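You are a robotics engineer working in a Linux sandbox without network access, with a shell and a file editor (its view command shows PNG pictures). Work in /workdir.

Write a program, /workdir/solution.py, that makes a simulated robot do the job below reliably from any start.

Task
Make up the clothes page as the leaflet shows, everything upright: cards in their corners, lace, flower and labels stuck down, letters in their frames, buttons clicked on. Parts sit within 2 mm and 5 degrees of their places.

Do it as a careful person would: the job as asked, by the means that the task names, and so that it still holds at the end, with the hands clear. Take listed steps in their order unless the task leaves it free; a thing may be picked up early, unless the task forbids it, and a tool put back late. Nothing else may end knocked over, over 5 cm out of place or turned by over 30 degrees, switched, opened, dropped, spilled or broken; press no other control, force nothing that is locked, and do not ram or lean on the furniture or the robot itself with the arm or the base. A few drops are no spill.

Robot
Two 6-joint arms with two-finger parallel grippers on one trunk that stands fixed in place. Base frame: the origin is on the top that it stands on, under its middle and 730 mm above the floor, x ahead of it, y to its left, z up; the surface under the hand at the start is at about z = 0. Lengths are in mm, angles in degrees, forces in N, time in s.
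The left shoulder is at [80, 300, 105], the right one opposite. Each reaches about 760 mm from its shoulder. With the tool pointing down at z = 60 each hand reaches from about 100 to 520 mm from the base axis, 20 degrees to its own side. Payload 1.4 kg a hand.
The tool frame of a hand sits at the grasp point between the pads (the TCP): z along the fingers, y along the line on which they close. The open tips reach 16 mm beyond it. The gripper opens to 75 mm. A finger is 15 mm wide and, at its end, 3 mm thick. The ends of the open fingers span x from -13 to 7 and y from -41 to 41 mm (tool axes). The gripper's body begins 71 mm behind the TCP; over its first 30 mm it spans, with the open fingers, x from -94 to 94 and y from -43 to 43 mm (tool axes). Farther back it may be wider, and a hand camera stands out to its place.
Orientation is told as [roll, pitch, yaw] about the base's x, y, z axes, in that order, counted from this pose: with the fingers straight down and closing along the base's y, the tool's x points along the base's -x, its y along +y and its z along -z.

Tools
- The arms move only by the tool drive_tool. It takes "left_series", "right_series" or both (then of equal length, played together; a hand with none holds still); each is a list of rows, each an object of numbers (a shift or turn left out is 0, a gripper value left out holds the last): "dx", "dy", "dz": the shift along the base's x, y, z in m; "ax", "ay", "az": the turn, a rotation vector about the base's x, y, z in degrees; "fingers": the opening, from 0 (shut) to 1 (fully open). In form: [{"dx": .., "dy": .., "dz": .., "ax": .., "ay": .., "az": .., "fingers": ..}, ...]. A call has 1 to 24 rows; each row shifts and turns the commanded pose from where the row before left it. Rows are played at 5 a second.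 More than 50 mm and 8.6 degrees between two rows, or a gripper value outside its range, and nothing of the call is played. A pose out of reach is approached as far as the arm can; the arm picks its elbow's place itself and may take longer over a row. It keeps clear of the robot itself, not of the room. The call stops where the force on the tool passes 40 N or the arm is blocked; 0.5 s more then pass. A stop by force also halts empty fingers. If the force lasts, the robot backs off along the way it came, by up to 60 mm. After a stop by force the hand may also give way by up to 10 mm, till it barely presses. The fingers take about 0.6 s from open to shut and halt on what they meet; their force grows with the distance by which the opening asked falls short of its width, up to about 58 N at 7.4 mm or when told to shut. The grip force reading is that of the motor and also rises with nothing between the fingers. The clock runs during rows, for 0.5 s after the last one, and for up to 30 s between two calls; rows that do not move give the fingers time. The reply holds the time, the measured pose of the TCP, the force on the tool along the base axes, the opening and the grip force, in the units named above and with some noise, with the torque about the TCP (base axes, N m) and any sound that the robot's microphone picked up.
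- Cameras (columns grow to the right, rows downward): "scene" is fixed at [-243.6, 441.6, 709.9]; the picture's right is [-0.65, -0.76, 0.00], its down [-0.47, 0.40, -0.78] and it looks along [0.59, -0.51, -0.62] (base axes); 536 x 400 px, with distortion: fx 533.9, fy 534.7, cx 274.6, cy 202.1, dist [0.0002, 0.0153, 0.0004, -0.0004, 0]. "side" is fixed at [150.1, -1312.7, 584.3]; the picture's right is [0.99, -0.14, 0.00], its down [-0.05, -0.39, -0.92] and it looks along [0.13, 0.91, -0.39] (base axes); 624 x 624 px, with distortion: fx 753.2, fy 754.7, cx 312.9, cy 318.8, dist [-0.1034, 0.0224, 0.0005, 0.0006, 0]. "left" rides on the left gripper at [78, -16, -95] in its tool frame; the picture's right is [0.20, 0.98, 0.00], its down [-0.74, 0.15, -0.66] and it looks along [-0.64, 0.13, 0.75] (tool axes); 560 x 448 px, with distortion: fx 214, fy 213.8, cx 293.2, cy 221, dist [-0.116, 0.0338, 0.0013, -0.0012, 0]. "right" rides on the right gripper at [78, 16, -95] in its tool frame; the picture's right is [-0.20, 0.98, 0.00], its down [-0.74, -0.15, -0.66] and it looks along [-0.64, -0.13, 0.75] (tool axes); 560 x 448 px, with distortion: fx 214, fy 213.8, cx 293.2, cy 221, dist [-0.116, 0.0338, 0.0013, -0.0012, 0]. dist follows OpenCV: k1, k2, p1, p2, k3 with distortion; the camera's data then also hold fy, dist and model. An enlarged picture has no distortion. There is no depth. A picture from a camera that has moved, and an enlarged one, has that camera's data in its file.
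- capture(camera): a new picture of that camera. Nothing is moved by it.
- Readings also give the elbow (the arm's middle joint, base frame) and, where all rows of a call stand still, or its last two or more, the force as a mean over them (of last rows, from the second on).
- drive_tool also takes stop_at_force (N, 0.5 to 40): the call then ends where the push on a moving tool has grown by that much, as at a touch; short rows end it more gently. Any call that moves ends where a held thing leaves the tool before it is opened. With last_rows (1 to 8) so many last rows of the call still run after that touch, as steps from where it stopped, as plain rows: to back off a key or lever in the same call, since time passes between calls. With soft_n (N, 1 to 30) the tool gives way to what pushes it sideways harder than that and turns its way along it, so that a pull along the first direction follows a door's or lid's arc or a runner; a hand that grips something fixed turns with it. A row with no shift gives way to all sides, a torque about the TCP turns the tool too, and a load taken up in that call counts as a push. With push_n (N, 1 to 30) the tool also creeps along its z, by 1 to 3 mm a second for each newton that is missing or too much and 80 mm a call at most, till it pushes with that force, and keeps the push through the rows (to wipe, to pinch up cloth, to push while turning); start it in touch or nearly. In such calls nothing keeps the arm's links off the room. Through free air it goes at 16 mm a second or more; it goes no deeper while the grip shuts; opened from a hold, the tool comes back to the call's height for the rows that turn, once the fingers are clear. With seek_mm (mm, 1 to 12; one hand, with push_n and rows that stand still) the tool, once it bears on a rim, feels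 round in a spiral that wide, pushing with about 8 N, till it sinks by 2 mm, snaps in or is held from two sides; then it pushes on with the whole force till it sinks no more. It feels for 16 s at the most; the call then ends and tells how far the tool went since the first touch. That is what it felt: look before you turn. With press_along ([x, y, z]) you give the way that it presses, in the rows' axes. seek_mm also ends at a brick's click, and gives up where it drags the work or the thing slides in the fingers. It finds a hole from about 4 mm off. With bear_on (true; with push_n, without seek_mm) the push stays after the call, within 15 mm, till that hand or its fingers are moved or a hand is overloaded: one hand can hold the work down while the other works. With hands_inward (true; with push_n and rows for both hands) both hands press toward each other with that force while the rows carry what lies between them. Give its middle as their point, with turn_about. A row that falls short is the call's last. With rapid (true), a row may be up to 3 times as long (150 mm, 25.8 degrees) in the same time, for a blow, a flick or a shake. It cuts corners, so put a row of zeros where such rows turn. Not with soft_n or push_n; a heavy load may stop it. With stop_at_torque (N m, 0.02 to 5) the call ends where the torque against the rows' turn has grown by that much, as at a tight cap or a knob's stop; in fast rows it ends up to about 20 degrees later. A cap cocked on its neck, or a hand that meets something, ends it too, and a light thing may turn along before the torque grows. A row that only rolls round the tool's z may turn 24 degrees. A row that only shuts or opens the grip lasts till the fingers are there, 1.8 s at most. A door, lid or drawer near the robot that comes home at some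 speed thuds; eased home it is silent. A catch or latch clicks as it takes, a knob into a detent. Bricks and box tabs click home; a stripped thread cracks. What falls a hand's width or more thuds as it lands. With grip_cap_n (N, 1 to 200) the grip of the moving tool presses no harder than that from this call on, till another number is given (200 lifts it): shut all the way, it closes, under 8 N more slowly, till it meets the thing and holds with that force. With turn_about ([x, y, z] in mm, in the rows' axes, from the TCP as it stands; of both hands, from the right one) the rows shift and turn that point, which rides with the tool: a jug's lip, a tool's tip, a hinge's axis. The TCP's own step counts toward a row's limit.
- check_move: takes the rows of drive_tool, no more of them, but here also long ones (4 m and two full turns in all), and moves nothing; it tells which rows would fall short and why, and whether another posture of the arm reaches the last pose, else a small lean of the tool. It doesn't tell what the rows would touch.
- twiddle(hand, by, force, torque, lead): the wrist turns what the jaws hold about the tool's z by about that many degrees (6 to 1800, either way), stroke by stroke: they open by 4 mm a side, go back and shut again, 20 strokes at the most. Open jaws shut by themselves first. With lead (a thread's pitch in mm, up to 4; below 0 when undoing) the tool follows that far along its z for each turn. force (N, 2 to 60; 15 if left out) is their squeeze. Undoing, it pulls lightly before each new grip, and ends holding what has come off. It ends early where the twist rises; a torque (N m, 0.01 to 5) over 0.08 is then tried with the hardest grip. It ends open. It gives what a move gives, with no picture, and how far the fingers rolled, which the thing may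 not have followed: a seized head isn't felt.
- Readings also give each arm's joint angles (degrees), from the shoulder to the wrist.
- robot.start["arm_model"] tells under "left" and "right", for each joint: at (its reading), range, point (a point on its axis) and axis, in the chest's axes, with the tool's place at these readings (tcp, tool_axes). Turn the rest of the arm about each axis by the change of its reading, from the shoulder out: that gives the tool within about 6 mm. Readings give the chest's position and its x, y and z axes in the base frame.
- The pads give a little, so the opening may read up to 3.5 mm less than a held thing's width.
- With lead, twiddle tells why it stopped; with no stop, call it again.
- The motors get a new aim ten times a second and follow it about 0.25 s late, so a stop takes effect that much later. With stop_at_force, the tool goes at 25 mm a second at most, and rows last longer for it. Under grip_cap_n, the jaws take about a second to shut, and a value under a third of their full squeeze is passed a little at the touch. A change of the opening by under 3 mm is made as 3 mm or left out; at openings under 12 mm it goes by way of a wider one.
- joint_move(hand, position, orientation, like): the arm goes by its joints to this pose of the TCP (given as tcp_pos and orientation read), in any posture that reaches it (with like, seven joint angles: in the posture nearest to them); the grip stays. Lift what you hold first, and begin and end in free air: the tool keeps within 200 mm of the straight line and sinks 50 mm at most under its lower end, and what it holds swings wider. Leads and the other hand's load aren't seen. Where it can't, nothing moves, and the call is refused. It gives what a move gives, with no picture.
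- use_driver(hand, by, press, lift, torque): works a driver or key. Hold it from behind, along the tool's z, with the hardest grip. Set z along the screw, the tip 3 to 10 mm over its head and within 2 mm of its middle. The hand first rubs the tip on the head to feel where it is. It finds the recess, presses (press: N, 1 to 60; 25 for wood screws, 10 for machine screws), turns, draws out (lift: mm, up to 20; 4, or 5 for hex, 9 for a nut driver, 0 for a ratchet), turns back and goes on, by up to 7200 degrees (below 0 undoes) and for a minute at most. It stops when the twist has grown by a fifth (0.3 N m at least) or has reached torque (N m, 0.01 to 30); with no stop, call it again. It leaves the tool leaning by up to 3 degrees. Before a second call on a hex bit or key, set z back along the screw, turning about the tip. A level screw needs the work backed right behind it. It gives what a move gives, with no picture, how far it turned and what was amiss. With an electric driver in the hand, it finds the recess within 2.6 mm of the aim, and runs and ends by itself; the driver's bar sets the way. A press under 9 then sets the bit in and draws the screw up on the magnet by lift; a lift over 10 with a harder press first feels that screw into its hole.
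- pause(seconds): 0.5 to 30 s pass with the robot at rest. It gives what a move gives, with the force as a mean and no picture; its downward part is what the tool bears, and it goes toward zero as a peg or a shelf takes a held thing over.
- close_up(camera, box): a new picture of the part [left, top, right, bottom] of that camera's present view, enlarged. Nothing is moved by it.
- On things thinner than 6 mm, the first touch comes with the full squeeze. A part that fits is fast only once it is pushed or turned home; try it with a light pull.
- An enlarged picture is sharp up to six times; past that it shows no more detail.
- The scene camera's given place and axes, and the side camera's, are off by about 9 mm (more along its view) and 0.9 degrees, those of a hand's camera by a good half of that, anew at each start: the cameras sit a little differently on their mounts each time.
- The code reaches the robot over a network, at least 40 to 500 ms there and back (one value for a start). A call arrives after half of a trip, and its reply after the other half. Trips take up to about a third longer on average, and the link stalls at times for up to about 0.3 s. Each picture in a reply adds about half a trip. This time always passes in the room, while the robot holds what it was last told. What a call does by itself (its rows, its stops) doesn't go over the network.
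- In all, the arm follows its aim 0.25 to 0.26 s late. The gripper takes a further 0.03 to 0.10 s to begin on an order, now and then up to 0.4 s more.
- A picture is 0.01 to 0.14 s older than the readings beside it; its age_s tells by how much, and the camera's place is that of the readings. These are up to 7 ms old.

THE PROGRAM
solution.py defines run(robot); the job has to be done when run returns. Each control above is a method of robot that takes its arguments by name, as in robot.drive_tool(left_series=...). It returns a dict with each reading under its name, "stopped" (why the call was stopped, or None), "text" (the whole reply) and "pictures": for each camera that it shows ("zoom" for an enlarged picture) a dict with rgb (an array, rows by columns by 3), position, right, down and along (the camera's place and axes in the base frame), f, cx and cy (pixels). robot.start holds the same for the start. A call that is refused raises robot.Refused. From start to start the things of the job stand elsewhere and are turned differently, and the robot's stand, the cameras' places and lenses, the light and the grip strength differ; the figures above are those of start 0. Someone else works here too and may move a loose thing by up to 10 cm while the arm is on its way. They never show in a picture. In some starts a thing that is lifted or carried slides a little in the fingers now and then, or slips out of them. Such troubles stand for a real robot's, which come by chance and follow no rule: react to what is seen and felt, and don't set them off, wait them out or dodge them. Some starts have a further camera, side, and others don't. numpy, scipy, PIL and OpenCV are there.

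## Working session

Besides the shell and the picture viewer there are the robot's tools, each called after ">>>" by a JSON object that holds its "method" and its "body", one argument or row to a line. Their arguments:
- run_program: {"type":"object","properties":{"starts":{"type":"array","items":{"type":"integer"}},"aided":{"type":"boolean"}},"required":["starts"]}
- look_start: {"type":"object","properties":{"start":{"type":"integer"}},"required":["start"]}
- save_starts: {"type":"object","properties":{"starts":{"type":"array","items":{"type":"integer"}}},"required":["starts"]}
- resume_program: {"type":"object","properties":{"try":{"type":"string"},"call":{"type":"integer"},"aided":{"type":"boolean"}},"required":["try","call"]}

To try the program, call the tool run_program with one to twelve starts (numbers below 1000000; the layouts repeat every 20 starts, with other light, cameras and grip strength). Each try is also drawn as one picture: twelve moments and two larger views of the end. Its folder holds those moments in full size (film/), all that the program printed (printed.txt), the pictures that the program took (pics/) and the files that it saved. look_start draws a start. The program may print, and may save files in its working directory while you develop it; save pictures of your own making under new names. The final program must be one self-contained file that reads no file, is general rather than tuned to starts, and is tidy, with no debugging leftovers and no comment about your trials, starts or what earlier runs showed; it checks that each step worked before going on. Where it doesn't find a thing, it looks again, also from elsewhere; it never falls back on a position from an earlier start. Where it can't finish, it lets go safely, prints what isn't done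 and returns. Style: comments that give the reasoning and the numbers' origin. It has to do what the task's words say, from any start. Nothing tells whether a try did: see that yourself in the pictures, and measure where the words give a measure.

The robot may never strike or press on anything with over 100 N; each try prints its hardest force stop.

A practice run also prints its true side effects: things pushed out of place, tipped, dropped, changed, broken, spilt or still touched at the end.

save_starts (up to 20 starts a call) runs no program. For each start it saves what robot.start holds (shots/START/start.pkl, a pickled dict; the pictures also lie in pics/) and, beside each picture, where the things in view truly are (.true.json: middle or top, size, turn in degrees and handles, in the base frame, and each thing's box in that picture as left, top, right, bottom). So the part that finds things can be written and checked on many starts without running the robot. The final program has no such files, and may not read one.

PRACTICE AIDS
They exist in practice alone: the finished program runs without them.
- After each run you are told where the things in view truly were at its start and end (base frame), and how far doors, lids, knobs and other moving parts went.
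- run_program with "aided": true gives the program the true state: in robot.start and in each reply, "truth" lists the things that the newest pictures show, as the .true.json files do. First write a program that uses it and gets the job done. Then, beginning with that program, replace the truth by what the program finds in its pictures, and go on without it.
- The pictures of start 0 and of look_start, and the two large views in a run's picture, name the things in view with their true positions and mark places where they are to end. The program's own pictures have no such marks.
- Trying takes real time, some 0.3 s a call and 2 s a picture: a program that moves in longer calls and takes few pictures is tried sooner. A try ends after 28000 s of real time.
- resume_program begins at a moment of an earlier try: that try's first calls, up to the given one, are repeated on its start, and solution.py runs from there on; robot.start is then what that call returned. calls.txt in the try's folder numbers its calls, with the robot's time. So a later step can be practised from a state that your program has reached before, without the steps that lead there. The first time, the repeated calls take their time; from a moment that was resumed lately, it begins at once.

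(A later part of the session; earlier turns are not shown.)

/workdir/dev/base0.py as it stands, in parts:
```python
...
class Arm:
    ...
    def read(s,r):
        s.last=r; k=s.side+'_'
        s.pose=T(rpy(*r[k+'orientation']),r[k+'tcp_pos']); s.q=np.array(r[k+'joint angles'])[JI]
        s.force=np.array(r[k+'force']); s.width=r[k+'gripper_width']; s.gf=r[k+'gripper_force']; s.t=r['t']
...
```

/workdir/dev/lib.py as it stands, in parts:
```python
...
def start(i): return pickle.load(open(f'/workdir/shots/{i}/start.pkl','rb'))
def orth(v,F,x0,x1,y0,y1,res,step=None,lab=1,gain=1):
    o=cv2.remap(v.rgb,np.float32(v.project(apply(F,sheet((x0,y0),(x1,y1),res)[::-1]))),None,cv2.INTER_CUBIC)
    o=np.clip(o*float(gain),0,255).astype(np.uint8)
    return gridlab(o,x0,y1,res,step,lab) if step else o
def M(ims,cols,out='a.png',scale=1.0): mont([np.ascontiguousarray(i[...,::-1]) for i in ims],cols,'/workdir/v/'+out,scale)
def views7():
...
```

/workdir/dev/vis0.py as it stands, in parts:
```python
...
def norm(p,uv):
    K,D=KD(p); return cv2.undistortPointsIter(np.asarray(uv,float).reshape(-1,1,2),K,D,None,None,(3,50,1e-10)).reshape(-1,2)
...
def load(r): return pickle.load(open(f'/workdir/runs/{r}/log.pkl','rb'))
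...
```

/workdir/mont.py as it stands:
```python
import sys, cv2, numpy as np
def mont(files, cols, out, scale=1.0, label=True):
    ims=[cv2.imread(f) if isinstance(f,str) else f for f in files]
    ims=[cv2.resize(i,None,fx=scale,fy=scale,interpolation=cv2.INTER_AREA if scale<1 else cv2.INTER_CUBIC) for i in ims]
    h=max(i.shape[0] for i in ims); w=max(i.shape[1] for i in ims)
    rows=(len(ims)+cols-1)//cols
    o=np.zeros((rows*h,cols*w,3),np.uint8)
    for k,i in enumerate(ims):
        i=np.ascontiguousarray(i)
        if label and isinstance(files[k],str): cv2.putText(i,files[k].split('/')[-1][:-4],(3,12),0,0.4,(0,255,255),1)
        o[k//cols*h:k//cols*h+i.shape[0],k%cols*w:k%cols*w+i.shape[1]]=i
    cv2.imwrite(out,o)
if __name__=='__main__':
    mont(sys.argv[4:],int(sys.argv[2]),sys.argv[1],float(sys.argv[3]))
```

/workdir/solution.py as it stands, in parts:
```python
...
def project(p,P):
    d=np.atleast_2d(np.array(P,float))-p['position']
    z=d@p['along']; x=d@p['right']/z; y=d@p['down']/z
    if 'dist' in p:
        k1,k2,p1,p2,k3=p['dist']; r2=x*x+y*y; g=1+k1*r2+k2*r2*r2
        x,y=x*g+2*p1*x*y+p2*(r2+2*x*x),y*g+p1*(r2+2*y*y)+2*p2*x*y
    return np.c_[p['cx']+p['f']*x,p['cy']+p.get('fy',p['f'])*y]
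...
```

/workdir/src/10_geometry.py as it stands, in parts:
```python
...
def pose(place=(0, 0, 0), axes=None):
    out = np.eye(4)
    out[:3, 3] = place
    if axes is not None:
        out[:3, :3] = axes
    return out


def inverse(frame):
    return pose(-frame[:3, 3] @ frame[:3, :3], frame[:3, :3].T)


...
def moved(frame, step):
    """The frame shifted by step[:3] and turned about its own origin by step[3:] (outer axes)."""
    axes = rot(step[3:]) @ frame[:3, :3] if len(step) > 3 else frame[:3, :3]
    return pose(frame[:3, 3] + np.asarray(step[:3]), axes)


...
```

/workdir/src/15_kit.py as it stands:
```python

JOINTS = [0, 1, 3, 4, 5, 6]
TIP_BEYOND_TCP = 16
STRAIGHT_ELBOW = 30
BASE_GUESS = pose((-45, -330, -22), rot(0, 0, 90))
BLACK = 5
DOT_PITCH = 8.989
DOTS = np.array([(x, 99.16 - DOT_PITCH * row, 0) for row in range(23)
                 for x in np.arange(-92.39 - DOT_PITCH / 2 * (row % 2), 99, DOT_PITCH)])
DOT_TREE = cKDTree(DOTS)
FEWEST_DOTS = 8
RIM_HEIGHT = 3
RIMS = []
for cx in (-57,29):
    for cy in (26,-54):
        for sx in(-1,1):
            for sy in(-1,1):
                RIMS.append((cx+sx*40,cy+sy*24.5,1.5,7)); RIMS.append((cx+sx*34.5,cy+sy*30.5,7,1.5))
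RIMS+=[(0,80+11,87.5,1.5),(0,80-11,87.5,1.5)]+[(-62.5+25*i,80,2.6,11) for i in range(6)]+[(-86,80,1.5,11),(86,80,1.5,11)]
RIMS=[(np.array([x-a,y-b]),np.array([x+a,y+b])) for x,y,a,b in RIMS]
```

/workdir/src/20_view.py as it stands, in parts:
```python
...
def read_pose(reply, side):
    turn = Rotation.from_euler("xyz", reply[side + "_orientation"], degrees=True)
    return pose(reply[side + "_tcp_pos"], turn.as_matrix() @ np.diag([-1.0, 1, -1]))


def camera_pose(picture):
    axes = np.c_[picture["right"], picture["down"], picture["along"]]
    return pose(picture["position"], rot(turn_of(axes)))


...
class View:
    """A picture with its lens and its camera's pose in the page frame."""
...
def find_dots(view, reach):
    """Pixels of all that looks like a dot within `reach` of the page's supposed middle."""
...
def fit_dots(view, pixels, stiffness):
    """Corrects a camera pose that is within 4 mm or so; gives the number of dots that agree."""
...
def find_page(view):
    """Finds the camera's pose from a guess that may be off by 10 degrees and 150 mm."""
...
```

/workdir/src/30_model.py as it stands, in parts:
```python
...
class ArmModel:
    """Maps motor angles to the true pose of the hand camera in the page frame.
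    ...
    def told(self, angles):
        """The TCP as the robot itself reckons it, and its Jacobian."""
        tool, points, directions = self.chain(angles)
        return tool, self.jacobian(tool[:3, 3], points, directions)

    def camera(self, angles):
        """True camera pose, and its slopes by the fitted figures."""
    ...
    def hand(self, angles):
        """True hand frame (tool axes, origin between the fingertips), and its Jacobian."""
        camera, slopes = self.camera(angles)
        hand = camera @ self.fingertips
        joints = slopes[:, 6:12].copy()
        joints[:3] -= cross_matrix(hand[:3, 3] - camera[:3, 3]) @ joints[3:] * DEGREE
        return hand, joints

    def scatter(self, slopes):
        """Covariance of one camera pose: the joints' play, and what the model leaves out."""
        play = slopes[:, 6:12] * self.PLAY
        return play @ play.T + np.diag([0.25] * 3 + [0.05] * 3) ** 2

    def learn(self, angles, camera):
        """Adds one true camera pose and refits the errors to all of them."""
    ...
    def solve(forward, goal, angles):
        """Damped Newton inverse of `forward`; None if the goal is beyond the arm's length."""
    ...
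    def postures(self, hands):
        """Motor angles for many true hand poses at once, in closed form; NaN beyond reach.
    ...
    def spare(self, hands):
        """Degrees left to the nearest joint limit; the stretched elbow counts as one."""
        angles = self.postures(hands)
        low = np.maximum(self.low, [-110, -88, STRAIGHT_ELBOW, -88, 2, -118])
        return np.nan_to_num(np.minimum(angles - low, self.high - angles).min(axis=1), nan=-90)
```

```bash
cd /workdir && cat > /tmp/t.py <<'E'
exec(open('/workdir/dev/lib.py').read())
V,models=views7()
ims=[]
for k,box,res,st in ((76,(-22,22,-3,38),0.05,2),(68,(-80,80,-5,125),0.17,5)):
    v=V[k]; m=models[v.e['side']]
    F=v.camera@inverse(m.mount@moved(np.eye(4),m.errors[14:]))@pose((0,0,15))
    P=F@pose((5.7,0,0),np.array([[0,0,-1.],[1,0,0],[0,-1,0]]))
    ims.append(orth(v,P,*box,res,st,2,gain=2.5))
M(ims,2)
E
python /tmp/t.py; ls runs/003_start0/pics | head -60 | tr '\n' ' '; cat dev/e1.py
```

```text
000_left.json 000_left.png 000_right.json 000_right.png 000_scene.json 000_scene.png 000_side.json 000_side.png 006_zoom.json 006_zoom.png 009_zoom.json 009_zoom.png 013_zoom.json 013_zoom.png 014_zoom.json 014_zoom.png 016_zoom.json 016_zoom.png 019_zoom.json 019_zoom.png 021_right.json 021_right.png 023_right.json 023_right.png 024_zoom.json 024_zoom.png 027_right.json 027_right.png 028_zoom.json 028_zoom.png 030_right.json 030_right.png 031_zoom.json 031_zoom.png 033_right.json 033_right.png 034_zoom.json 034_zoom.png 036_right.json 036_right.png 037_zoom.json 037_zoom.png 038_zoom.json 038_zoom.png 040_zoom.json 040_zoom.png 041_zoom.json 041_zoom.png 042_zoom.json 042_zoom.png 044_right.json 044_right.png 046_left.json 046_left.png 049_left.json 049_left.png def run(robot):
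    log=[]
    print(os.getcwd())
    L=Arm(robot,'left',log); R=Arm(robot,'right',log)
    try:
        def ext(cam,P,half):
            p=robot.start['pictures'][cam]; d=np.array(P)-p['position']
            u=p['cx']+p['f']*(d@p['right'])/(d@p['along']); v=p['cy']+p['f']*(d@p['down'])/(d@p['along'])
            r=robot.close_up(camera=cam,box=[int(u-half),int(v-half),int(u+half),int(v+half)])
            log.append(dict(kind='ext',pic=dict(r['pictures']['zoom']),pose=R.pose.copy(),width=R.width))
        for a in (L,R):
            a.drive([{}]); a.drive([{}]);
        R.goto(T(rpy(0,0,0),[330,-300,130]))
        ext('side',[320,-300,220],100)
        R.goto(T(rpy(0,0,90),[330,-300,130]))
        ext('side',[330,-300,220],100)
        R.goto(T(rpy(0,0,-90),[330,-300,130]))
        ext('side',[330,-300,220],100)
        ext('side',[330,-300,160],50)
        R.drive([{'fingers':0.0}]);ext('side',[330,-300,220],100)
        R.goto(T(rpy(0,0,0),[330,-300,130]))
        ext('side',[330,-300,160],50)
        R.goto(T(rpy(0,0,0),[370,-70,110]),fingers=1.0)
        R.shot()
        for w in [0.75,0.5,0.25,0.0,1.0]:
            R.drive([{'fingers':w}]); R.shot(); R.shot([210,130,430,306])
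        for b in [[160,0,340,144],[300,0,480,144],[170,90,350,234],[290,90,470,234]]: R.shot(b)
        R.goto(T(rpy(0,-20,0),[420,-120,190]))
        R.shot()
        L.goto(T(rpy(0,0,0),[400,200,110]))
        L.shot()
        L.goto(T(rpy(0,0,0),[300,180,110]))
        L.shot()
    finally:
        pickle.dump(log,open('log.pkl','wb'))
```

View /workdir/v/a.png

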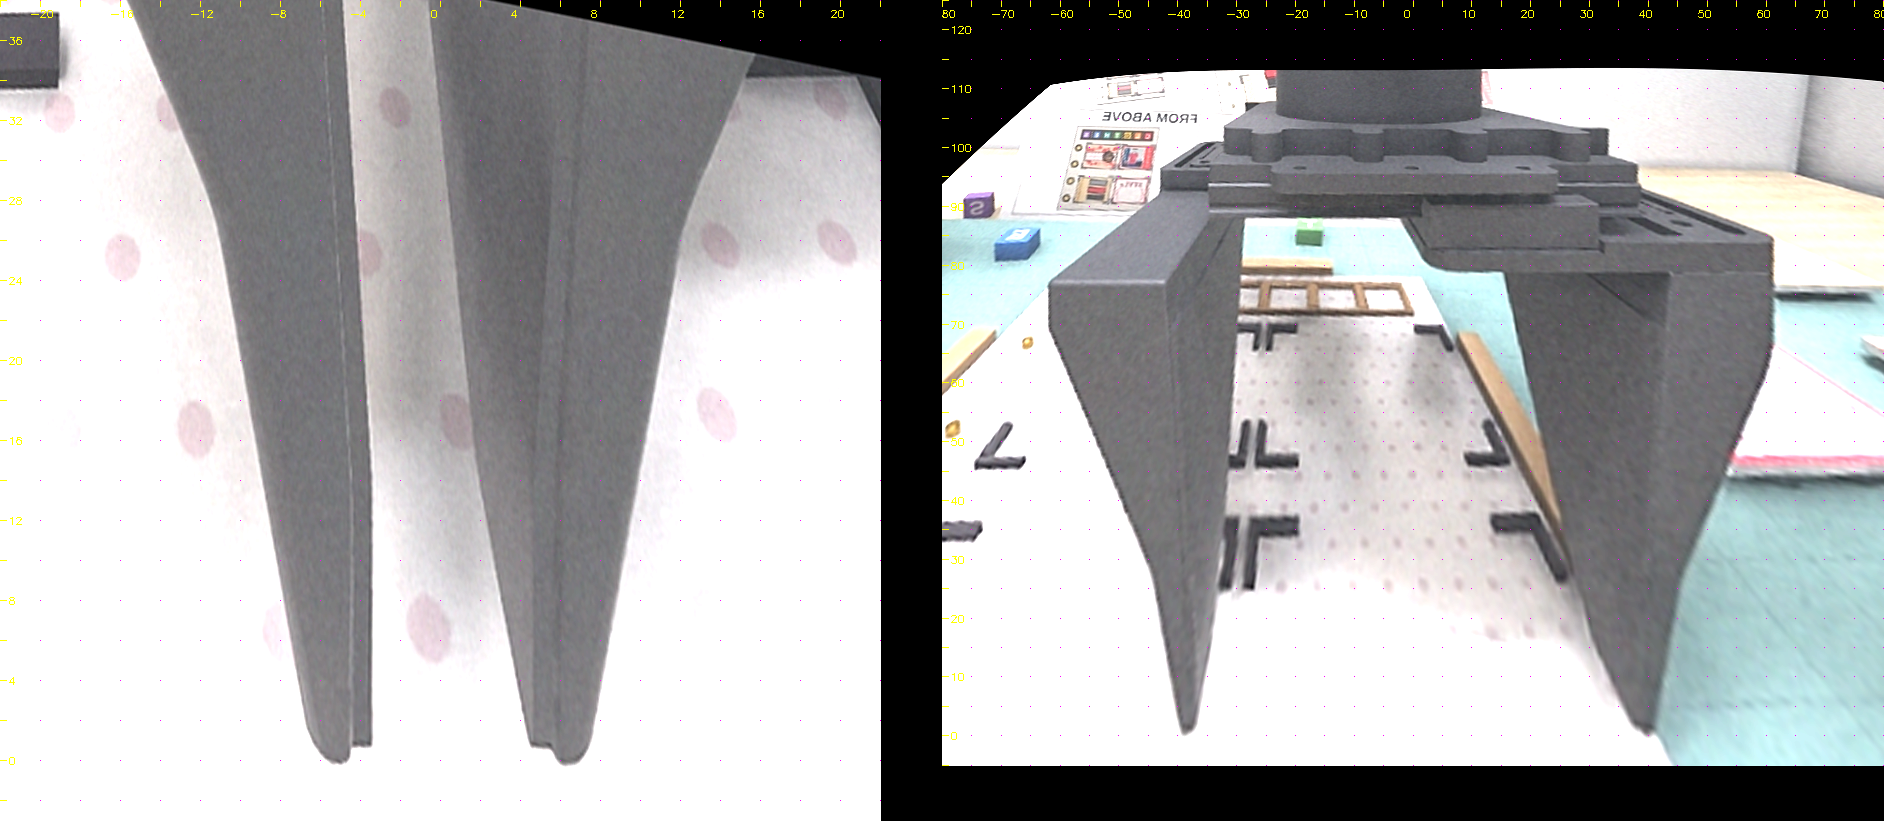

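```bash
cd /workdir && sed -i 's/^TIP_BEYOND_TCP = 16/TIP_BEYOND_TCP = 15\nFULL_OPENING = 75\nFINGER_FRONT = 5.7/' src/15_kit.py
cat > src/50_hand.py <<'E'


# ---------------------------------------------------------------------------------------------
# One arm with its gripper and camera
# ---------------------------------------------------------------------------------------------

def pointing(place, yaw, tilt=0.0, lean=0.0):
    """Hand pose. At yaw 0 the jaws close along X and the camera looks on from -Y; a positive
    tilt lowers the camera's side."""
    down = np.array([[0, -1, 0], [-1, 0, 0], [0, 0, -1.0]])
    return pose(place, rot(0, 0, yaw) @ rot(0, lean, 0) @ rot(tilt, 0, 0) @ down)


class Hand:
    def __init__(self, robot, side):
        self.robot, self.side = robot, side
        self.model = ArmModel(robot.start, side)
        self.lens = View(robot.start["pictures"][side], np.eye(4))
        self.read(robot.start)
        self.aim = self.angles.copy()
        self.droop = np.zeros(6)

    def read(self, reply):
        rough = np.array(reply[self.side + "_joint angles"])[JOINTS]
        exact = self.model.solve(self.model.told, read_pose(reply, self.side), rough)
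        self.angles = rough if exact is None else exact
        self.opening = reply[self.side + "_gripper_width"]
        self.reply = reply

    def drive(self, path, opening=None, **options):
        """Leads the motors' aim through these angles, one row each."""
        rows, last = [], self.model.told(self.aim)[0]
        for angles in path:
            tool = self.model.told(angles)[0]
            step = gap(last, tool)
            count = int(max(norm(step[:3]) / 49, norm(step[3:]) / 8.5)) + 1
            values = np.r_[step[:3] / 1000, step[3:]] / count
            rows += [dict(zip(("dx", "dy", "dz", "ax", "ay", "az"), values.tolist())) for _ in range(count)]
            last = tool
        if opening is not None:
            rows[0]["fingers"] = float(np.clip(opening / FULL_OPENING, 0, 1))
        self.aim = np.array(path[-1])
        for first in range(0, len(rows), 24):
            self.read(self.robot.drive_tool(**{self.side + "_series": rows[first:first + 24]}, **options))

    def travel(self, goal, opening=None):
        angles = self.model.solve(self.model.hand, goal, self.model.postures(goal)[0]) - self.droop
        step = gap(self.model.hand(self.aim)[0], goal)
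        count = int(max(norm(step[:3]) / 40, np.abs(angles - self.aim).max() / 8, norm(step[3:]) / 8)) + 1
        self.drive(list(np.linspace(self.aim, angles, count + 1)[1:]) + [angles] * 2, opening)

    def look(self, box=None, learn=True):
        if box is None:
            picture = self.robot.capture(camera=self.side)["pictures"][self.side]
        else:
            picture = self.robot.close_up(camera=self.side, box=[int(b) for b in box])["pictures"]["zoom"]
        tool = camera_pose(picture) @ inverse(self.model.mount)
        self.angles = self.model.solve(self.model.told, tool, self.angles)
        camera, slopes = self.model.camera(self.angles)
        view = View(picture, camera)
        if not self.model.sightings:
            view.dots = 99 * find_page(view)
        else:
            doubt = self.model.scatter(slopes) + slopes @ self.model.doubt @ slopes.T
            if len(self.model.sightings) < 5:
                find_page(view)
            view.dots = fit_dots(view, find_dots(view, 104), np.linalg.inv(doubt))
        view.miss = gap(camera, view.camera)
        if learn and view.dots > 30:
            self.model.learn(self.angles, view.camera)
        return view

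    def box(self, points, margin=8):
        """The zoom box that shows these points of the room."""
        pixels = self.lens.project(points, self.model.camera(self.angles)[0])
        low, high = pixels.min(axis=0) - margin, pixels.max(axis=0) + margin
        half = self.lens.size / 2 * np.clip(((high - low) / self.lens.size).max(), 1 / 6, 0.7)
        middle = np.clip((low + high) / 2, half, self.lens.size - half)
        return np.r_[middle - half, middle + half]

    def calibrate(self):
        out = 1 if self.side == "right" else -1
        for x, y, z, yaw, tilt, lean in ((70, -40, 95, 15, 0, 0), (30, -50, 70, 0, 0, 0), (70, -20, 70, 50, 10, 8),
                                         (60, 0, 50, 95, 25, 0), (50, 20, 50, 135, 0, -8), (30, 0, 40, 90, -10, 0),
                                         (20, -20, 40, 40, 25, -10), (10, -30, 50, -40, -5, 10),
                                         (0, -10, 50, -55, 20, 0), (0, 0, 30, 0, 25, 0), (0, -40, 25, 0, 0, 0)):
            goal = pointing((out * x, y, z), out * yaw, tilt, out * lean)
            while self.model.spare(goal)[0] < 4:
                goal = moved(goal, (out * 8, -6, 0))
            self.travel(goal)
            view = self.look([110, 10, 480, 306] if self.model.sightings else None)
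E
cat > build.sh <<'E'
#!/bin/sh
# usage: build.sh [dev files...]
cat src/*.py "$@" > solution.py && python -m py_compile solution.py
E
cat > dev/shim0.py <<'E'

import pickle, time
np.set_printoptions(precision=2, suppress=True, linewidth=170)
LOG=[]
_drive=Hand.drive; _look=Hand.look
def drive(s,path,opening=None,**o):
    _drive(s,path,opening,**o); r=s.reply
    LOG.append(dict(kind='move',side=s.side,aim=s.aim.copy(),q=s.angles.copy(),tag=TAG[0],reply={k:v for k,v in dict(r).items() if k!='pictures'}))
def look(s,*a,**k):
    v=_look(s,*a,**k)
    d=dict(v.__dict__); d.pop('clear'); d['rgb']=cv2.imencode('.jpg',v.rgb,[1,97,cv2.IMWRITE_JPEG_SAMPLING_FACTOR,cv2.IMWRITE_JPEG_SAMPLING_FACTOR_444])[1]
    LOG.append(dict(kind='pic',side=s.side,aim=s.aim.copy(),q=s.angles.copy(),tag=TAG[0],view=d,w=s.opening,errors=s.model.errors.copy(),tips=s.model.fingertips.copy()))
    return v
Hand.drive=drive; Hand.look=look; TAG=['cal']
def tag(*a): TAG[0]=a
def run(robot):
    try: job(robot)
    finally: pickle.dump(LOG,open('log.pkl','wb')); pickle.dump(dict(robot.start),open('start.pkl','wb'))
E
cat > dev/e6.py <<'E'
def job(robot):
    rng=np.random.default_rng(0)
    Y=[t for t in robot.start['truth'] if t['name']=='style card'][0]['centre'][1]-205
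    h=Hand(robot,'right' if Y<-40 else 'left'); m=h.model; out=1 if h.side=='right' else -1
    h.calibrate()
    m.fingertips=inverse(m.mount@moved(np.eye(4),m.errors[14:]))@pose((0,0,15))
    print(m.errors)
    S=np.array([1,-1,-1,1,1,1.])
    for P,(yaw,tilt) in enumerate(((out*90,0),(out*90,25))):
      tag('go'); h.travel(pointing((out*30,-50+60*P,25),yaw,tilt)); q0=h.aim.copy()
      for mode in 'ABCD':
        for k in range(8):
            q=q0+rng.uniform(-.3,.3,6); tag(P,mode,k)
            if mode=='A': path=[q+2*S]*2+[q]*3
            if mode=='B': path=[q+2*S]*2+[q+2*S*f for f in (.7,.45,.25,.1)]+[q]*3
            if mode=='C': path=[q+np.array([0.9,1.3,1.3,0.9,0.9,0.9])*S*(-1)**i*(1-i/10) for i in range(10)]+[q]*3
            if mode=='D': path=[q+2*S]*2+[q]*3+[q+0.3*S]*2
            h.drive(path); h.look([200,70,400,230],learn=False)
    for P,(yaw,tilt) in enumerate(((out*90,0),(0,0),(out*90,25))):
        tag('go'); h.travel(pointing((29,-54,15),yaw,tilt),10); h.travel(pointing((29,-54,5),yaw,tilt)); h.look([200,70,400,230])
        q0=h.aim.copy(); J=m.hand(h.angles)[1]
        K=np.array([80,80,80,10,10,10.])
        for k in range(1,9):
            tag('down',P,k); q=q0+np.eye(6)[1]*(-1.2*k)/J[2,1]; h.drive([q]*3); h.look([200,70,400,230],learn=False)
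        for F in (3,6,9,12,16,20,10,0):
            tag('press',P,F); h.drive([q-F*J[2]/1000/DEGREE/K/DEGREE]*3); h.look([200,70,400,230],learn=False)
        tag('go'); h.travel(pointing((29,-54,20),yaw,tilt))
E
chmod +x build.sh; ./build.sh dev/shim0.py dev/e6.py
```

```text
(no output)
```

>>> {"method": "run_program", "body": {
  "starts": [0,3,5,6],
  "aided": true
}}

```text
start 0: the program ran to its end; ended at 289 s after 260 calls; force stops 0; side effects: none; picture: runs/008_start0/film.png
truly, at the start (base frame, mm): outfit card middle [453.0, 135.0, 28.0], turned -90.0 degrees; floral card middle [353.0, 260.0, 28.0], turned -90.0 degrees; style card middle [353.0, 135.0, 28.0], turned -90.0 degrees; brands card middle [453.0, 260.0, 28.0], turned -90.0 degrees; lace trim middle [258.0, 240.0, 27.0], turned -90.0 degrees; peach flower middle [258.0, 125.0, 33.0], turned -90.0 degrees; clothing label middle [338.0, -330.0, 28.0], turned -90.0 degrees; clothing label middle [338.0, -415.0, 28.0], turned -90.0 degrees; clothing label middle [338.0, -245.0, 28.0], turned -90.0 degrees; letter tile middle [461.0, -291.0, 24.0], turned 74.0 degrees; letter tile middle [425.0, -382.0, 24.0], turned -59.0 degrees; letter tile middle [327.0, -458.0, 24.0], turned 11.0 degrees; letter tile middle [490.0, -32.0, 24.0], turned -87.0 degrees; letter tile middle [482.0, -505.0, 6.0], turned -175.0 degrees; letter tile middle [466.0, -212.0, 24.0], turned -100.0 degrees; letter tile middle [557.0, -300.0, 9.0], turned 71.0 degrees
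truly, at the end (base frame, mm): outfit card middle [453.0, 135.0, 28.0], turned -90.0 degrees; floral card middle [353.0, 260.0, 28.0], turned -90.0 degrees; style card middle [353.0, 135.0, 28.0], turned -90.0 degrees; brands card middle [453.0, 260.0, 28.0], turned -90.0 degrees; lace trim middle [258.0, 240.0, 27.0], turned -90.0 degrees; peach flower middle [258.0, 125.0, 33.0], turned -90.0 degrees; clothing label middle [338.0, -330.0, 28.0], turned -90.0 degrees; clothing label middle [338.0, -415.0, 28.0], turned -90.0 degrees; clothing label middle [338.0, -245.0, 28.0], turned -90.0 degrees; letter tile middle [461.0, -291.0, 24.0], turned 74.0 degrees; letter tile middle [425.0, -382.0, 24.0], turned -59.0 degrees; letter tile middle [327.0, -458.0, 24.0], turned 11.0 degrees; letter tile middle [490.0, -32.0, 24.0], turned -87.0 degrees; letter tile middle [482.0, -505.0, 6.0], turned -175.0 degrees; letter tile middle [466.0, -212.0, 24.0], turned -100.0 degrees; letter tile middle [557.0, -300.0, 9.0], turned 71.0 degrees
[-26.58  11.22  -5.39  -0.14  -0.48  -0.3   -0.28  -0.73   0.49   3.76  -1.2   -1.06  -0.28  -0.16  -4.39  -2.15  -2.27   0.06   0.22   0.3 ]

start 3: the program ran to its end; ended at 298 s after 260 calls; force stops 0; side effects: none; picture: runs/008_start3/film.png
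truly, at the start (base frame, mm): outfit card middle [453.0, 235.0, 28.0], turned -90.0 degrees; floral card middle [353.0, 360.0, 28.0], turned -90.0 degrees; style card middle [353.0, 235.0, 28.0], turned -90.0 degrees; brands card middle [453.0, 360.0, 28.0], turned -90.0 degrees; lace trim middle [258.0, 340.0, 27.0], turned -90.0 degrees; peach flower middle [258.0, 225.0, 33.0], turned -90.0 degrees; clothing label middle [338.0, -230.0, 28.0], turned -90.0 degrees; clothing label middle [338.0, -315.0, 28.0], turned -90.0 degrees; clothing label middle [338.0, -145.0, 28.0], turned -90.0 degrees; letter tile middle [522.0, -332.0, 9.0], turned -88.0 degrees; letter tile middle [506.0, -261.0, 24.0], turned 63.0 degrees; letter tile middle [328.0, -374.0, 9.0], turned -5.0 degrees; letter tile middle [392.0, -108.0, 24.0], turned -145.0 degrees; letter tile middle [396.0, -225.0, 24.0], turned -41.0 degrees; letter tile middle [465.0, -37.0, 24.0], turned 92.0 degrees; letter tile middle [436.0, -357.0, 24.0], turned 106.0 degrees
truly, at the end (base frame, mm): outfit card middle [453.0, 235.0, 28.0], turned -90.0 degrees; floral card middle [353.0, 360.0, 28.0], turned -90.0 degrees; style card middle [353.0, 235.0, 28.0], turned -90.0 degrees; brands card middle [453.0, 360.0, 28.0], turned -90.0 degrees; lace trim middle [258.0, 340.0, 27.0], turned -90.0 degrees; peach flower middle [258.0, 225.0, 33.0], turned -90.0 degrees; clothing label middle [338.0, -230.0, 28.0], turned -90.0 degrees; clothing label middle [338.0, -315.0, 28.0], turned -90.0 degrees; clothing label middle [338.0, -145.0, 28.0], turned -90.0 degrees; letter tile middle [522.0, -332.0, 9.0], turned -88.0 degrees; letter tile middle [506.0, -261.0, 24.0], turned 63.0 degrees; letter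 tile middle [328.0, -374.0, 9.0], turned -5.0 degrees; letter tile middle [392.0, -108.0, 24.0], turned -145.0 degrees; letter tile middle [396.0, -225.0, 24.0], turned -41.0 degrees; letter tile middle [465.0, -37.0, 24.0], turned 92.0 degrees; letter tile middle [436.0, -357.0, 24.0], turned 106.0 degrees
[69.52  5.78 -5.81  0.48  0.87  0.03 -0.11 -0.3   0.75  1.99 -2.69 -4.19 -0.31 -0.16 -4.3   4.   -4.38  0.22 -0.21  0.21]

start 5: the program ran to its end; ended at 267 s after 260 calls; force stops 0; side effects: none; picture: runs/008_start5/film.png
truly, at the start (base frame, mm): outfit card middle [453.0, 185.0, 28.0], turned -90.0 degrees; floral card middle [353.0, 310.0, 28.0], turned -90.0 degrees; style card middle [353.0, 185.0, 28.0], turned -90.0 degrees; brands card middle [453.0, 310.0, 28.0], turned -90.0 degrees; lace trim middle [258.0, 290.0, 27.0], turned -90.0 degrees; peach flower middle [258.0, 175.0, 33.0], turned -90.0 degrees; clothing label middle [338.0, -280.0, 28.0], turned -90.0 degrees; clothing label middle [338.0, -365.0, 28.0], turned -90.0 degrees; clothing label middle [338.0, -195.0, 28.0], turned -90.0 degrees; letter tile middle [505.0, -250.0, 24.0], turned 127.0 degrees; letter tile middle [488.0, -343.0, 24.0], turned -94.0 degrees; letter tile middle [411.0, -388.0, 24.0], turned 109.0 degrees; letter tile middle [369.0, -198.0, 24.0], turned -146.0 degrees; letter tile middle [437.0, -266.0, 24.0], turned -100.0 degrees; letter tile middle [408.0, -197.0, 24.0], turned -106.0 degrees; letter tile middle [451.0, -403.0, 24.0], turned -150.0 degrees
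truly, at the end (base frame, mm): outfit card middle [453.0, 185.0, 28.0], turned -90.0 degrees; floral card middle [353.0, 310.0, 28.0], turned -90.0 degrees; style card middle [353.0, 185.0, 28.0], turned -90.0 degrees; brands card middle [453.0, 310.0, 28.0], turned -90.0 degrees; lace trim middle [258.0, 290.0, 27.0], turned -90.0 degrees; peach flower middle [258.0, 175.0, 33.0], turned -90.0 degrees; clothing label middle [338.0, -280.0, 28.0], turned -90.0 degrees; clothing label middle [338.0, -365.0, 28.0], turned -90.0 degrees; clothing label middle [338.0, -195.0, 28.0], turned -90.0 degrees; letter tile middle [505.0, -250.0, 24.0], turned 127.0 degrees; letter tile middle [488.0, -343.0, 24.0], turned -94.0 degrees; letter tile middle [411.0, -388.0, 24.0], turned 110.0 degrees; letter tile middle [369.0, -198.0, 24.0], turned -146.0 degrees; letter tile middle [437.0, -266.0, 24.0], turned -100.0 degrees; letter tile middle [408.0, -197.0, 24.0], turned -106.0 degrees; letter tile middle [451.0, -403.0, 24.0], turned -150.0 degrees
[14.12 -6.91 -1.8  -0.28  1.11  0.3  -0.03 -0.73  0.63 -1.2  -2.29  6.24 -0.34 -0.08 -1.8  -4.03 -3.11 -0.03  0.34  0.05]

start 6: the program ran to its end; ended at 291 s after 260 calls; force stops 0; side effects: none; picture: runs/008_start6/film.png
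truly, at the start (base frame, mm): outfit card middle [453.0, 135.0, 28.0], turned -90.0 degrees; floral card middle [353.0, 260.0, 28.0], turned -90.0 degrees; style card middle [353.0, 135.0, 28.0], turned -90.0 degrees; brands card middle [453.0, 260.0, 28.0], turned -90.0 degrees; lace trim middle [258.0, 240.0, 27.0], turned -90.0 degrees; peach flower middle [258.0, 125.0, 33.0], turned -90.0 degrees; clothing label middle [338.0, -330.0, 28.0], turned -90.0 degrees; clothing label middle [338.0, -415.0, 28.0], turned -90.0 degrees; clothing label middle [338.0, -245.0, 28.0], turned -90.0 degrees; letter tile middle [451.0, -526.0, 6.0], turned -159.0 degrees; letter tile middle [429.0, -396.0, 24.0], turned 146.0 degrees; letter tile middle [484.0, -473.0, 10.0], turned 119.0 degrees; letter tile middle [484.0, 48.0, 24.0], turned -136.0 degrees; letter tile middle [478.0, -381.0, 24.0], turned 32.0 degrees; letter tile middle [494.0, -189.0, 24.0], turned 109.0 degrees; letter tile middle [402.0, -350.0, 24.0], turned -18.0 degrees
truly, at the end (base frame, mm): outfit card middle [453.0, 135.0, 28.0], turned -90.0 degrees; floral card middle [353.0, 260.0, 28.0], turned -90.0 degrees; style card middle [353.0, 135.0, 28.0], turned -90.0 degrees; brands card middle [453.0, 260.0, 28.0], turned -90.0 degrees; lace trim middle [258.0, 240.0, 27.0], turned -90.0 degrees; peach flower middle [258.0, 125.0, 33.0], turned -90.0 degrees; clothing label middle [338.0, -330.0, 28.0], turned -90.0 degrees; clothing label middle [338.0, -415.0, 28.0], turned -90.0 degrees; clothing label middle [338.0, -245.0, 28.0], turned -90.0 degrees; letter tile middle [451.0, -526.0, 6.0], turned -159.0 degrees; letter tile middle [429.0, -396.0, 24.0], turned 145.0 degrees;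 letter tile middle [484.0, -473.0, 10.0], turned 119.0 degrees; letter tile middle [484.0, 48.0, 24.0], turned -136.0 degrees; letter tile middle [478.0, -381.0, 24.0], turned 32.0 degrees; letter tile middle [494.0, -189.0, 24.0], turned 109.0 degrees; letter tile middle [402.0, -350.0, 24.0], turned -18.0 degrees
[-19.36  -5.21  -4.16  -0.22  -0.87  -0.24  -0.04  -0.39  -0.07   0.26  -1.24   2.03  -0.24  -0.04   4.16  -3.42  -0.    -0.06   0.16   0.07]
```

```bash
cd /workdir && cat > /tmp/t.py <<'E'
exec(open('/workdir/dev/lib.py').read())
for s in (0,3,5,6):
    log=load(f'008_start{s}'); P=[e for e in log if e['kind']=='pic']
    print(s,'cal',[(e['view']['dots'],round(norm(e['view']['miss'][:3]),1)) for e in P if e['tag']=='cal'].__repr__().replace('np.float64',''))
    m=ArmModel(start(s),P[0]['side'])
    for p in (0,1):
        for mode in 'ABCD':
            Es=[e for e in P if e['tag'][:2]==(p,mode)]
            m.errors=Es[0]['errors']; m.fingertips=Es[0]['tips']
            d=np.array([e['q']-e['aim'] for e in Es]); g=np.array([gap(m.hand(e['aim'])[0],e['view']['camera']@e['tips']) for e in Es])
            print(' ',p,mode,'mean',d.mean(0),'sd',d.std(0),'tip sd',g.std(0)[[0,1,2,5]])
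E
python /tmp/t.py
```

```text
0 cal [(99, (15.2)), (277, (1.0)), (309, (1.5)), (237, (1.7)), (264, (0.8)), (263, (1.1)), (272, (1.5)), (305, (1.6)), (284, (0.3)), (253, (0.6)), (233, (1.2))]
  0 A mean [ 0.06 -0.99 -0.1   0.07  0.39  0.  ] sd [0.05 0.21 0.36 0.24 0.06 0.12] tip sd [0.79 0.53 1.11 0.15]
  0 B mean [ 0.27 -0.84 -0.03  0.14  0.62  0.37] sd [0.08 0.11 0.16 0.12 0.09 0.14] tip sd [0.53 0.23 0.65 0.09]
  0 C mean [ 0.01 -0.27  0.3   0.04  0.15  0.03] sd [0.09 0.09 0.13 0.12 0.07 0.13] tip sd [0.53 0.4  0.36 0.15]
  0 D mean [ 0.07 -0.69  0.05  0.01  0.15  0.03] sd [0.08 0.13 0.16 0.16 0.07 0.14] tip sd [0.68 0.55 0.57 0.13]
  1 A mean [ 0.42 -0.99 -0.5   0.35  0.52  0.34] sd [0.14 0.14 0.15 0.18 0.15 0.15] tip sd [0.52 0.42 0.62 0.08]
  1 B mean [ 0.41 -0.76 -0.26  0.19  0.59  0.42] sd [0.11 0.12 0.24 0.18 0.13 0.15] tip sd [0.65 0.43 0.7  0.11]
  1 C mean [ 0.21 -0.22  0.33 -0.19  0.19  0.27] sd [0.09 0.14 0.21 0.15 0.11 0.15] tip sd [0.38 0.8  0.77 0.16]
  1 D mean [ 0.31 -0.71 -0.04 -0.15  0.2   0.35] sd [0.12 0.16 0.15 0.15 0.11 0.09] tip sd [0.33 0.59 1.2  0.09]
3 cal [(0, (7.6)), (0, (2.2)), (99, (64.6)), (130, (7.4)), (180, (1.2)), (255, (1.8)), (223, (2.2)), (273, (1.7)), (264, (0.6)), (232, (1.2)), (219, (1.0))]
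  0 A mean [ 0.04 -0.68 -0.67  0.29  0.35  0.11] sd [0.06 0.25 0.3  0.19 0.09 0.06] tip sd [0.69 0.44 1.17 0.09]
  0 B mean [ 0.07 -0.57 -0.47  0.25  0.4   0.28] sd [0.1  0.07 0.13 0.12 0.11 0.09] tip sd [0.41 0.5  0.69 0.1 ]
  0 C mean [-0.22  0.16 -0.09 -0.06 -0.05 -0.14] sd [0.05 0.21 0.23 0.1  0.08 0.12] tip sd [0.69 0.7  0.45 0.13]
  0 D mean [-0.23 -0.48 -0.12 -0.27 -0.08 -0.12] sd [0.1  0.2  0.24 0.1  0.1  0.12] tip sd [0.54 0.67 0.86 0.08]
  1 A mean [-0.09 -0.52 -0.66  0.24  0.09  0.  ] sd [0.1  0.23 0.25 0.19 0.09 0.09] tip sd [0.52 0.8  1.09 0.03]
  1 B mean [ 0.06 -0.41 -0.54  0.29  0.35  0.16] sd [0.1  0.14 0.14 0.12 0.11 0.13] tip sd [0.54 0.48 1.16 0.05]
  1 C mean [-0.21  0.16 -0.17  0.22 -0.09 -0.28] sd [0.04 0.18 0.21 0.2  0.1  0.1 ] tip sd [0.82 0.55 1.04 0.09]
  1 D mean [-0.23 -0.52 -0.13  0.07 -0.13 -0.11] sd [0.1  0.12 0.16 0.11 0.14 0.14] tip sd [0.48 0.52 0.39 0.09]
5 cal [(0, (36.3)), (0, (35.2)), (99, (35.5)), (157, (5.7)), (204, (4.9)), (226, (1.9)), (237, (1.0)), (288, (2.0)), (252, (0.1)), (239, (0.5)), (223, (1.4))]
  0 A mean [ 0.23 -0.49 -0.89  0.47  0.09  0.25] sd [0.04 0.14 0.24 0.13 0.09 0.13] tip sd [0.42 0.53 1.07 0.13]
  0 B mean [ 0.2  -0.39 -0.81  0.5   0.31  0.33] sd [0.06 0.18 0.2  0.18 0.08 0.1 ] tip sd [0.25 0.32 0.79 0.08]
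  0 C mean [-0.14  0.42 -0.59  0.54 -0.19 -0.2 ] sd [0.05 0.11 0.12 0.09 0.04 0.04] tip sd [0.5  0.5  0.66 0.11]
  0 D mean [-0.05 -0.15 -0.67  0.45 -0.11 -0.02] sd [0.05 0.1  0.15 0.11 0.1  0.14] tip sd [0.44 0.59 0.59 0.11]
  1 A mean [ 0.26 -0.4  -1.22  0.79  0.25  0.22] sd [0.07 0.07 0.22 0.19 0.1  0.06] tip sd [0.42 0.19 0.86 0.08]
  1 B mean [ 0.2  -0.38 -0.97  0.72  0.34  0.28] sd [0.1  0.1  0.1  0.09 0.2  0.14] tip sd [0.34 0.33 0.61 0.1 ]
  1 C mean [-0.13  0.31 -0.48  0.54 -0.1  -0.14] sd [0.07 0.08 0.08 0.12 0.06 0.06] tip sd [0.73 0.59 0.43 0.15]
  1 D mean [-0.05 -0.23 -0.82  0.45 -0.05 -0.04] sd [0.05 0.07 0.22 0.25 0.11 0.12] tip sd [0.32 0.62 0.89 0.12]
6 cal [(99, (31.9)), (304, (0.9)), (300, (1.4)), (269, (0.6)), (291, (1.7)), (276, (1.4)), (283, (1.6)), (312, (1.3)), (300, (0.7)), (271, (1.2)), (252, (0.9))]
  0 A mean [ 0.66 -0.82 -0.61  0.34  0.39  0.73] sd [0.2  0.16 0.19 0.22 0.1  0.17] tip sd [0.61 1.03 1.01 0.08]
  0 B mean [ 0.58 -0.42 -0.45  0.19  0.41  0.83] sd [0.07 0.12 0.19 0.21 0.09 0.13] tip sd [0.33 0.35 0.61 0.1 ]
  0 C mean [ 0.23  0.07 -0.01 -0.08  0.02  0.3 ] sd [0.09 0.11 0.17 0.08 0.03 0.09] tip sd [0.49 0.55 0.24 0.11]
  0 D mean [ 0.2   0.   -0.37 -0.11  0.12  0.26] sd [0.09 0.09 0.13 0.11 0.06 0.09] tip sd [0.9  0.55 0.56 0.08]
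  1 A mean [ 0.67 -0.48 -0.24 -0.17  0.4   0.84] sd [0.22 0.29 0.29 0.21 0.07 0.21] tip sd [0.89 1.47 1.34 0.08]
  1 B mean [ 0.6  -0.42 -0.45  0.13  0.55  0.81] sd [0.13 0.14 0.11 0.09 0.12 0.2 ] tip sd [0.42 0.73 0.68 0.11]
  1 C mean [ 0.38  0.17  0.02 -0.19  0.16  0.52] sd [0.09 0.16 0.24 0.27 0.04 0.08] tip sd [0.61 0.68 1.08 0.17]
  1 D mean [ 0.37 -0.17 -0.18 -0.29  0.13  0.38] sd [0.24 0.24 0.24 0.17 0.15 0.26] tip sd [1.43 0.75 1.39 0.11]
```

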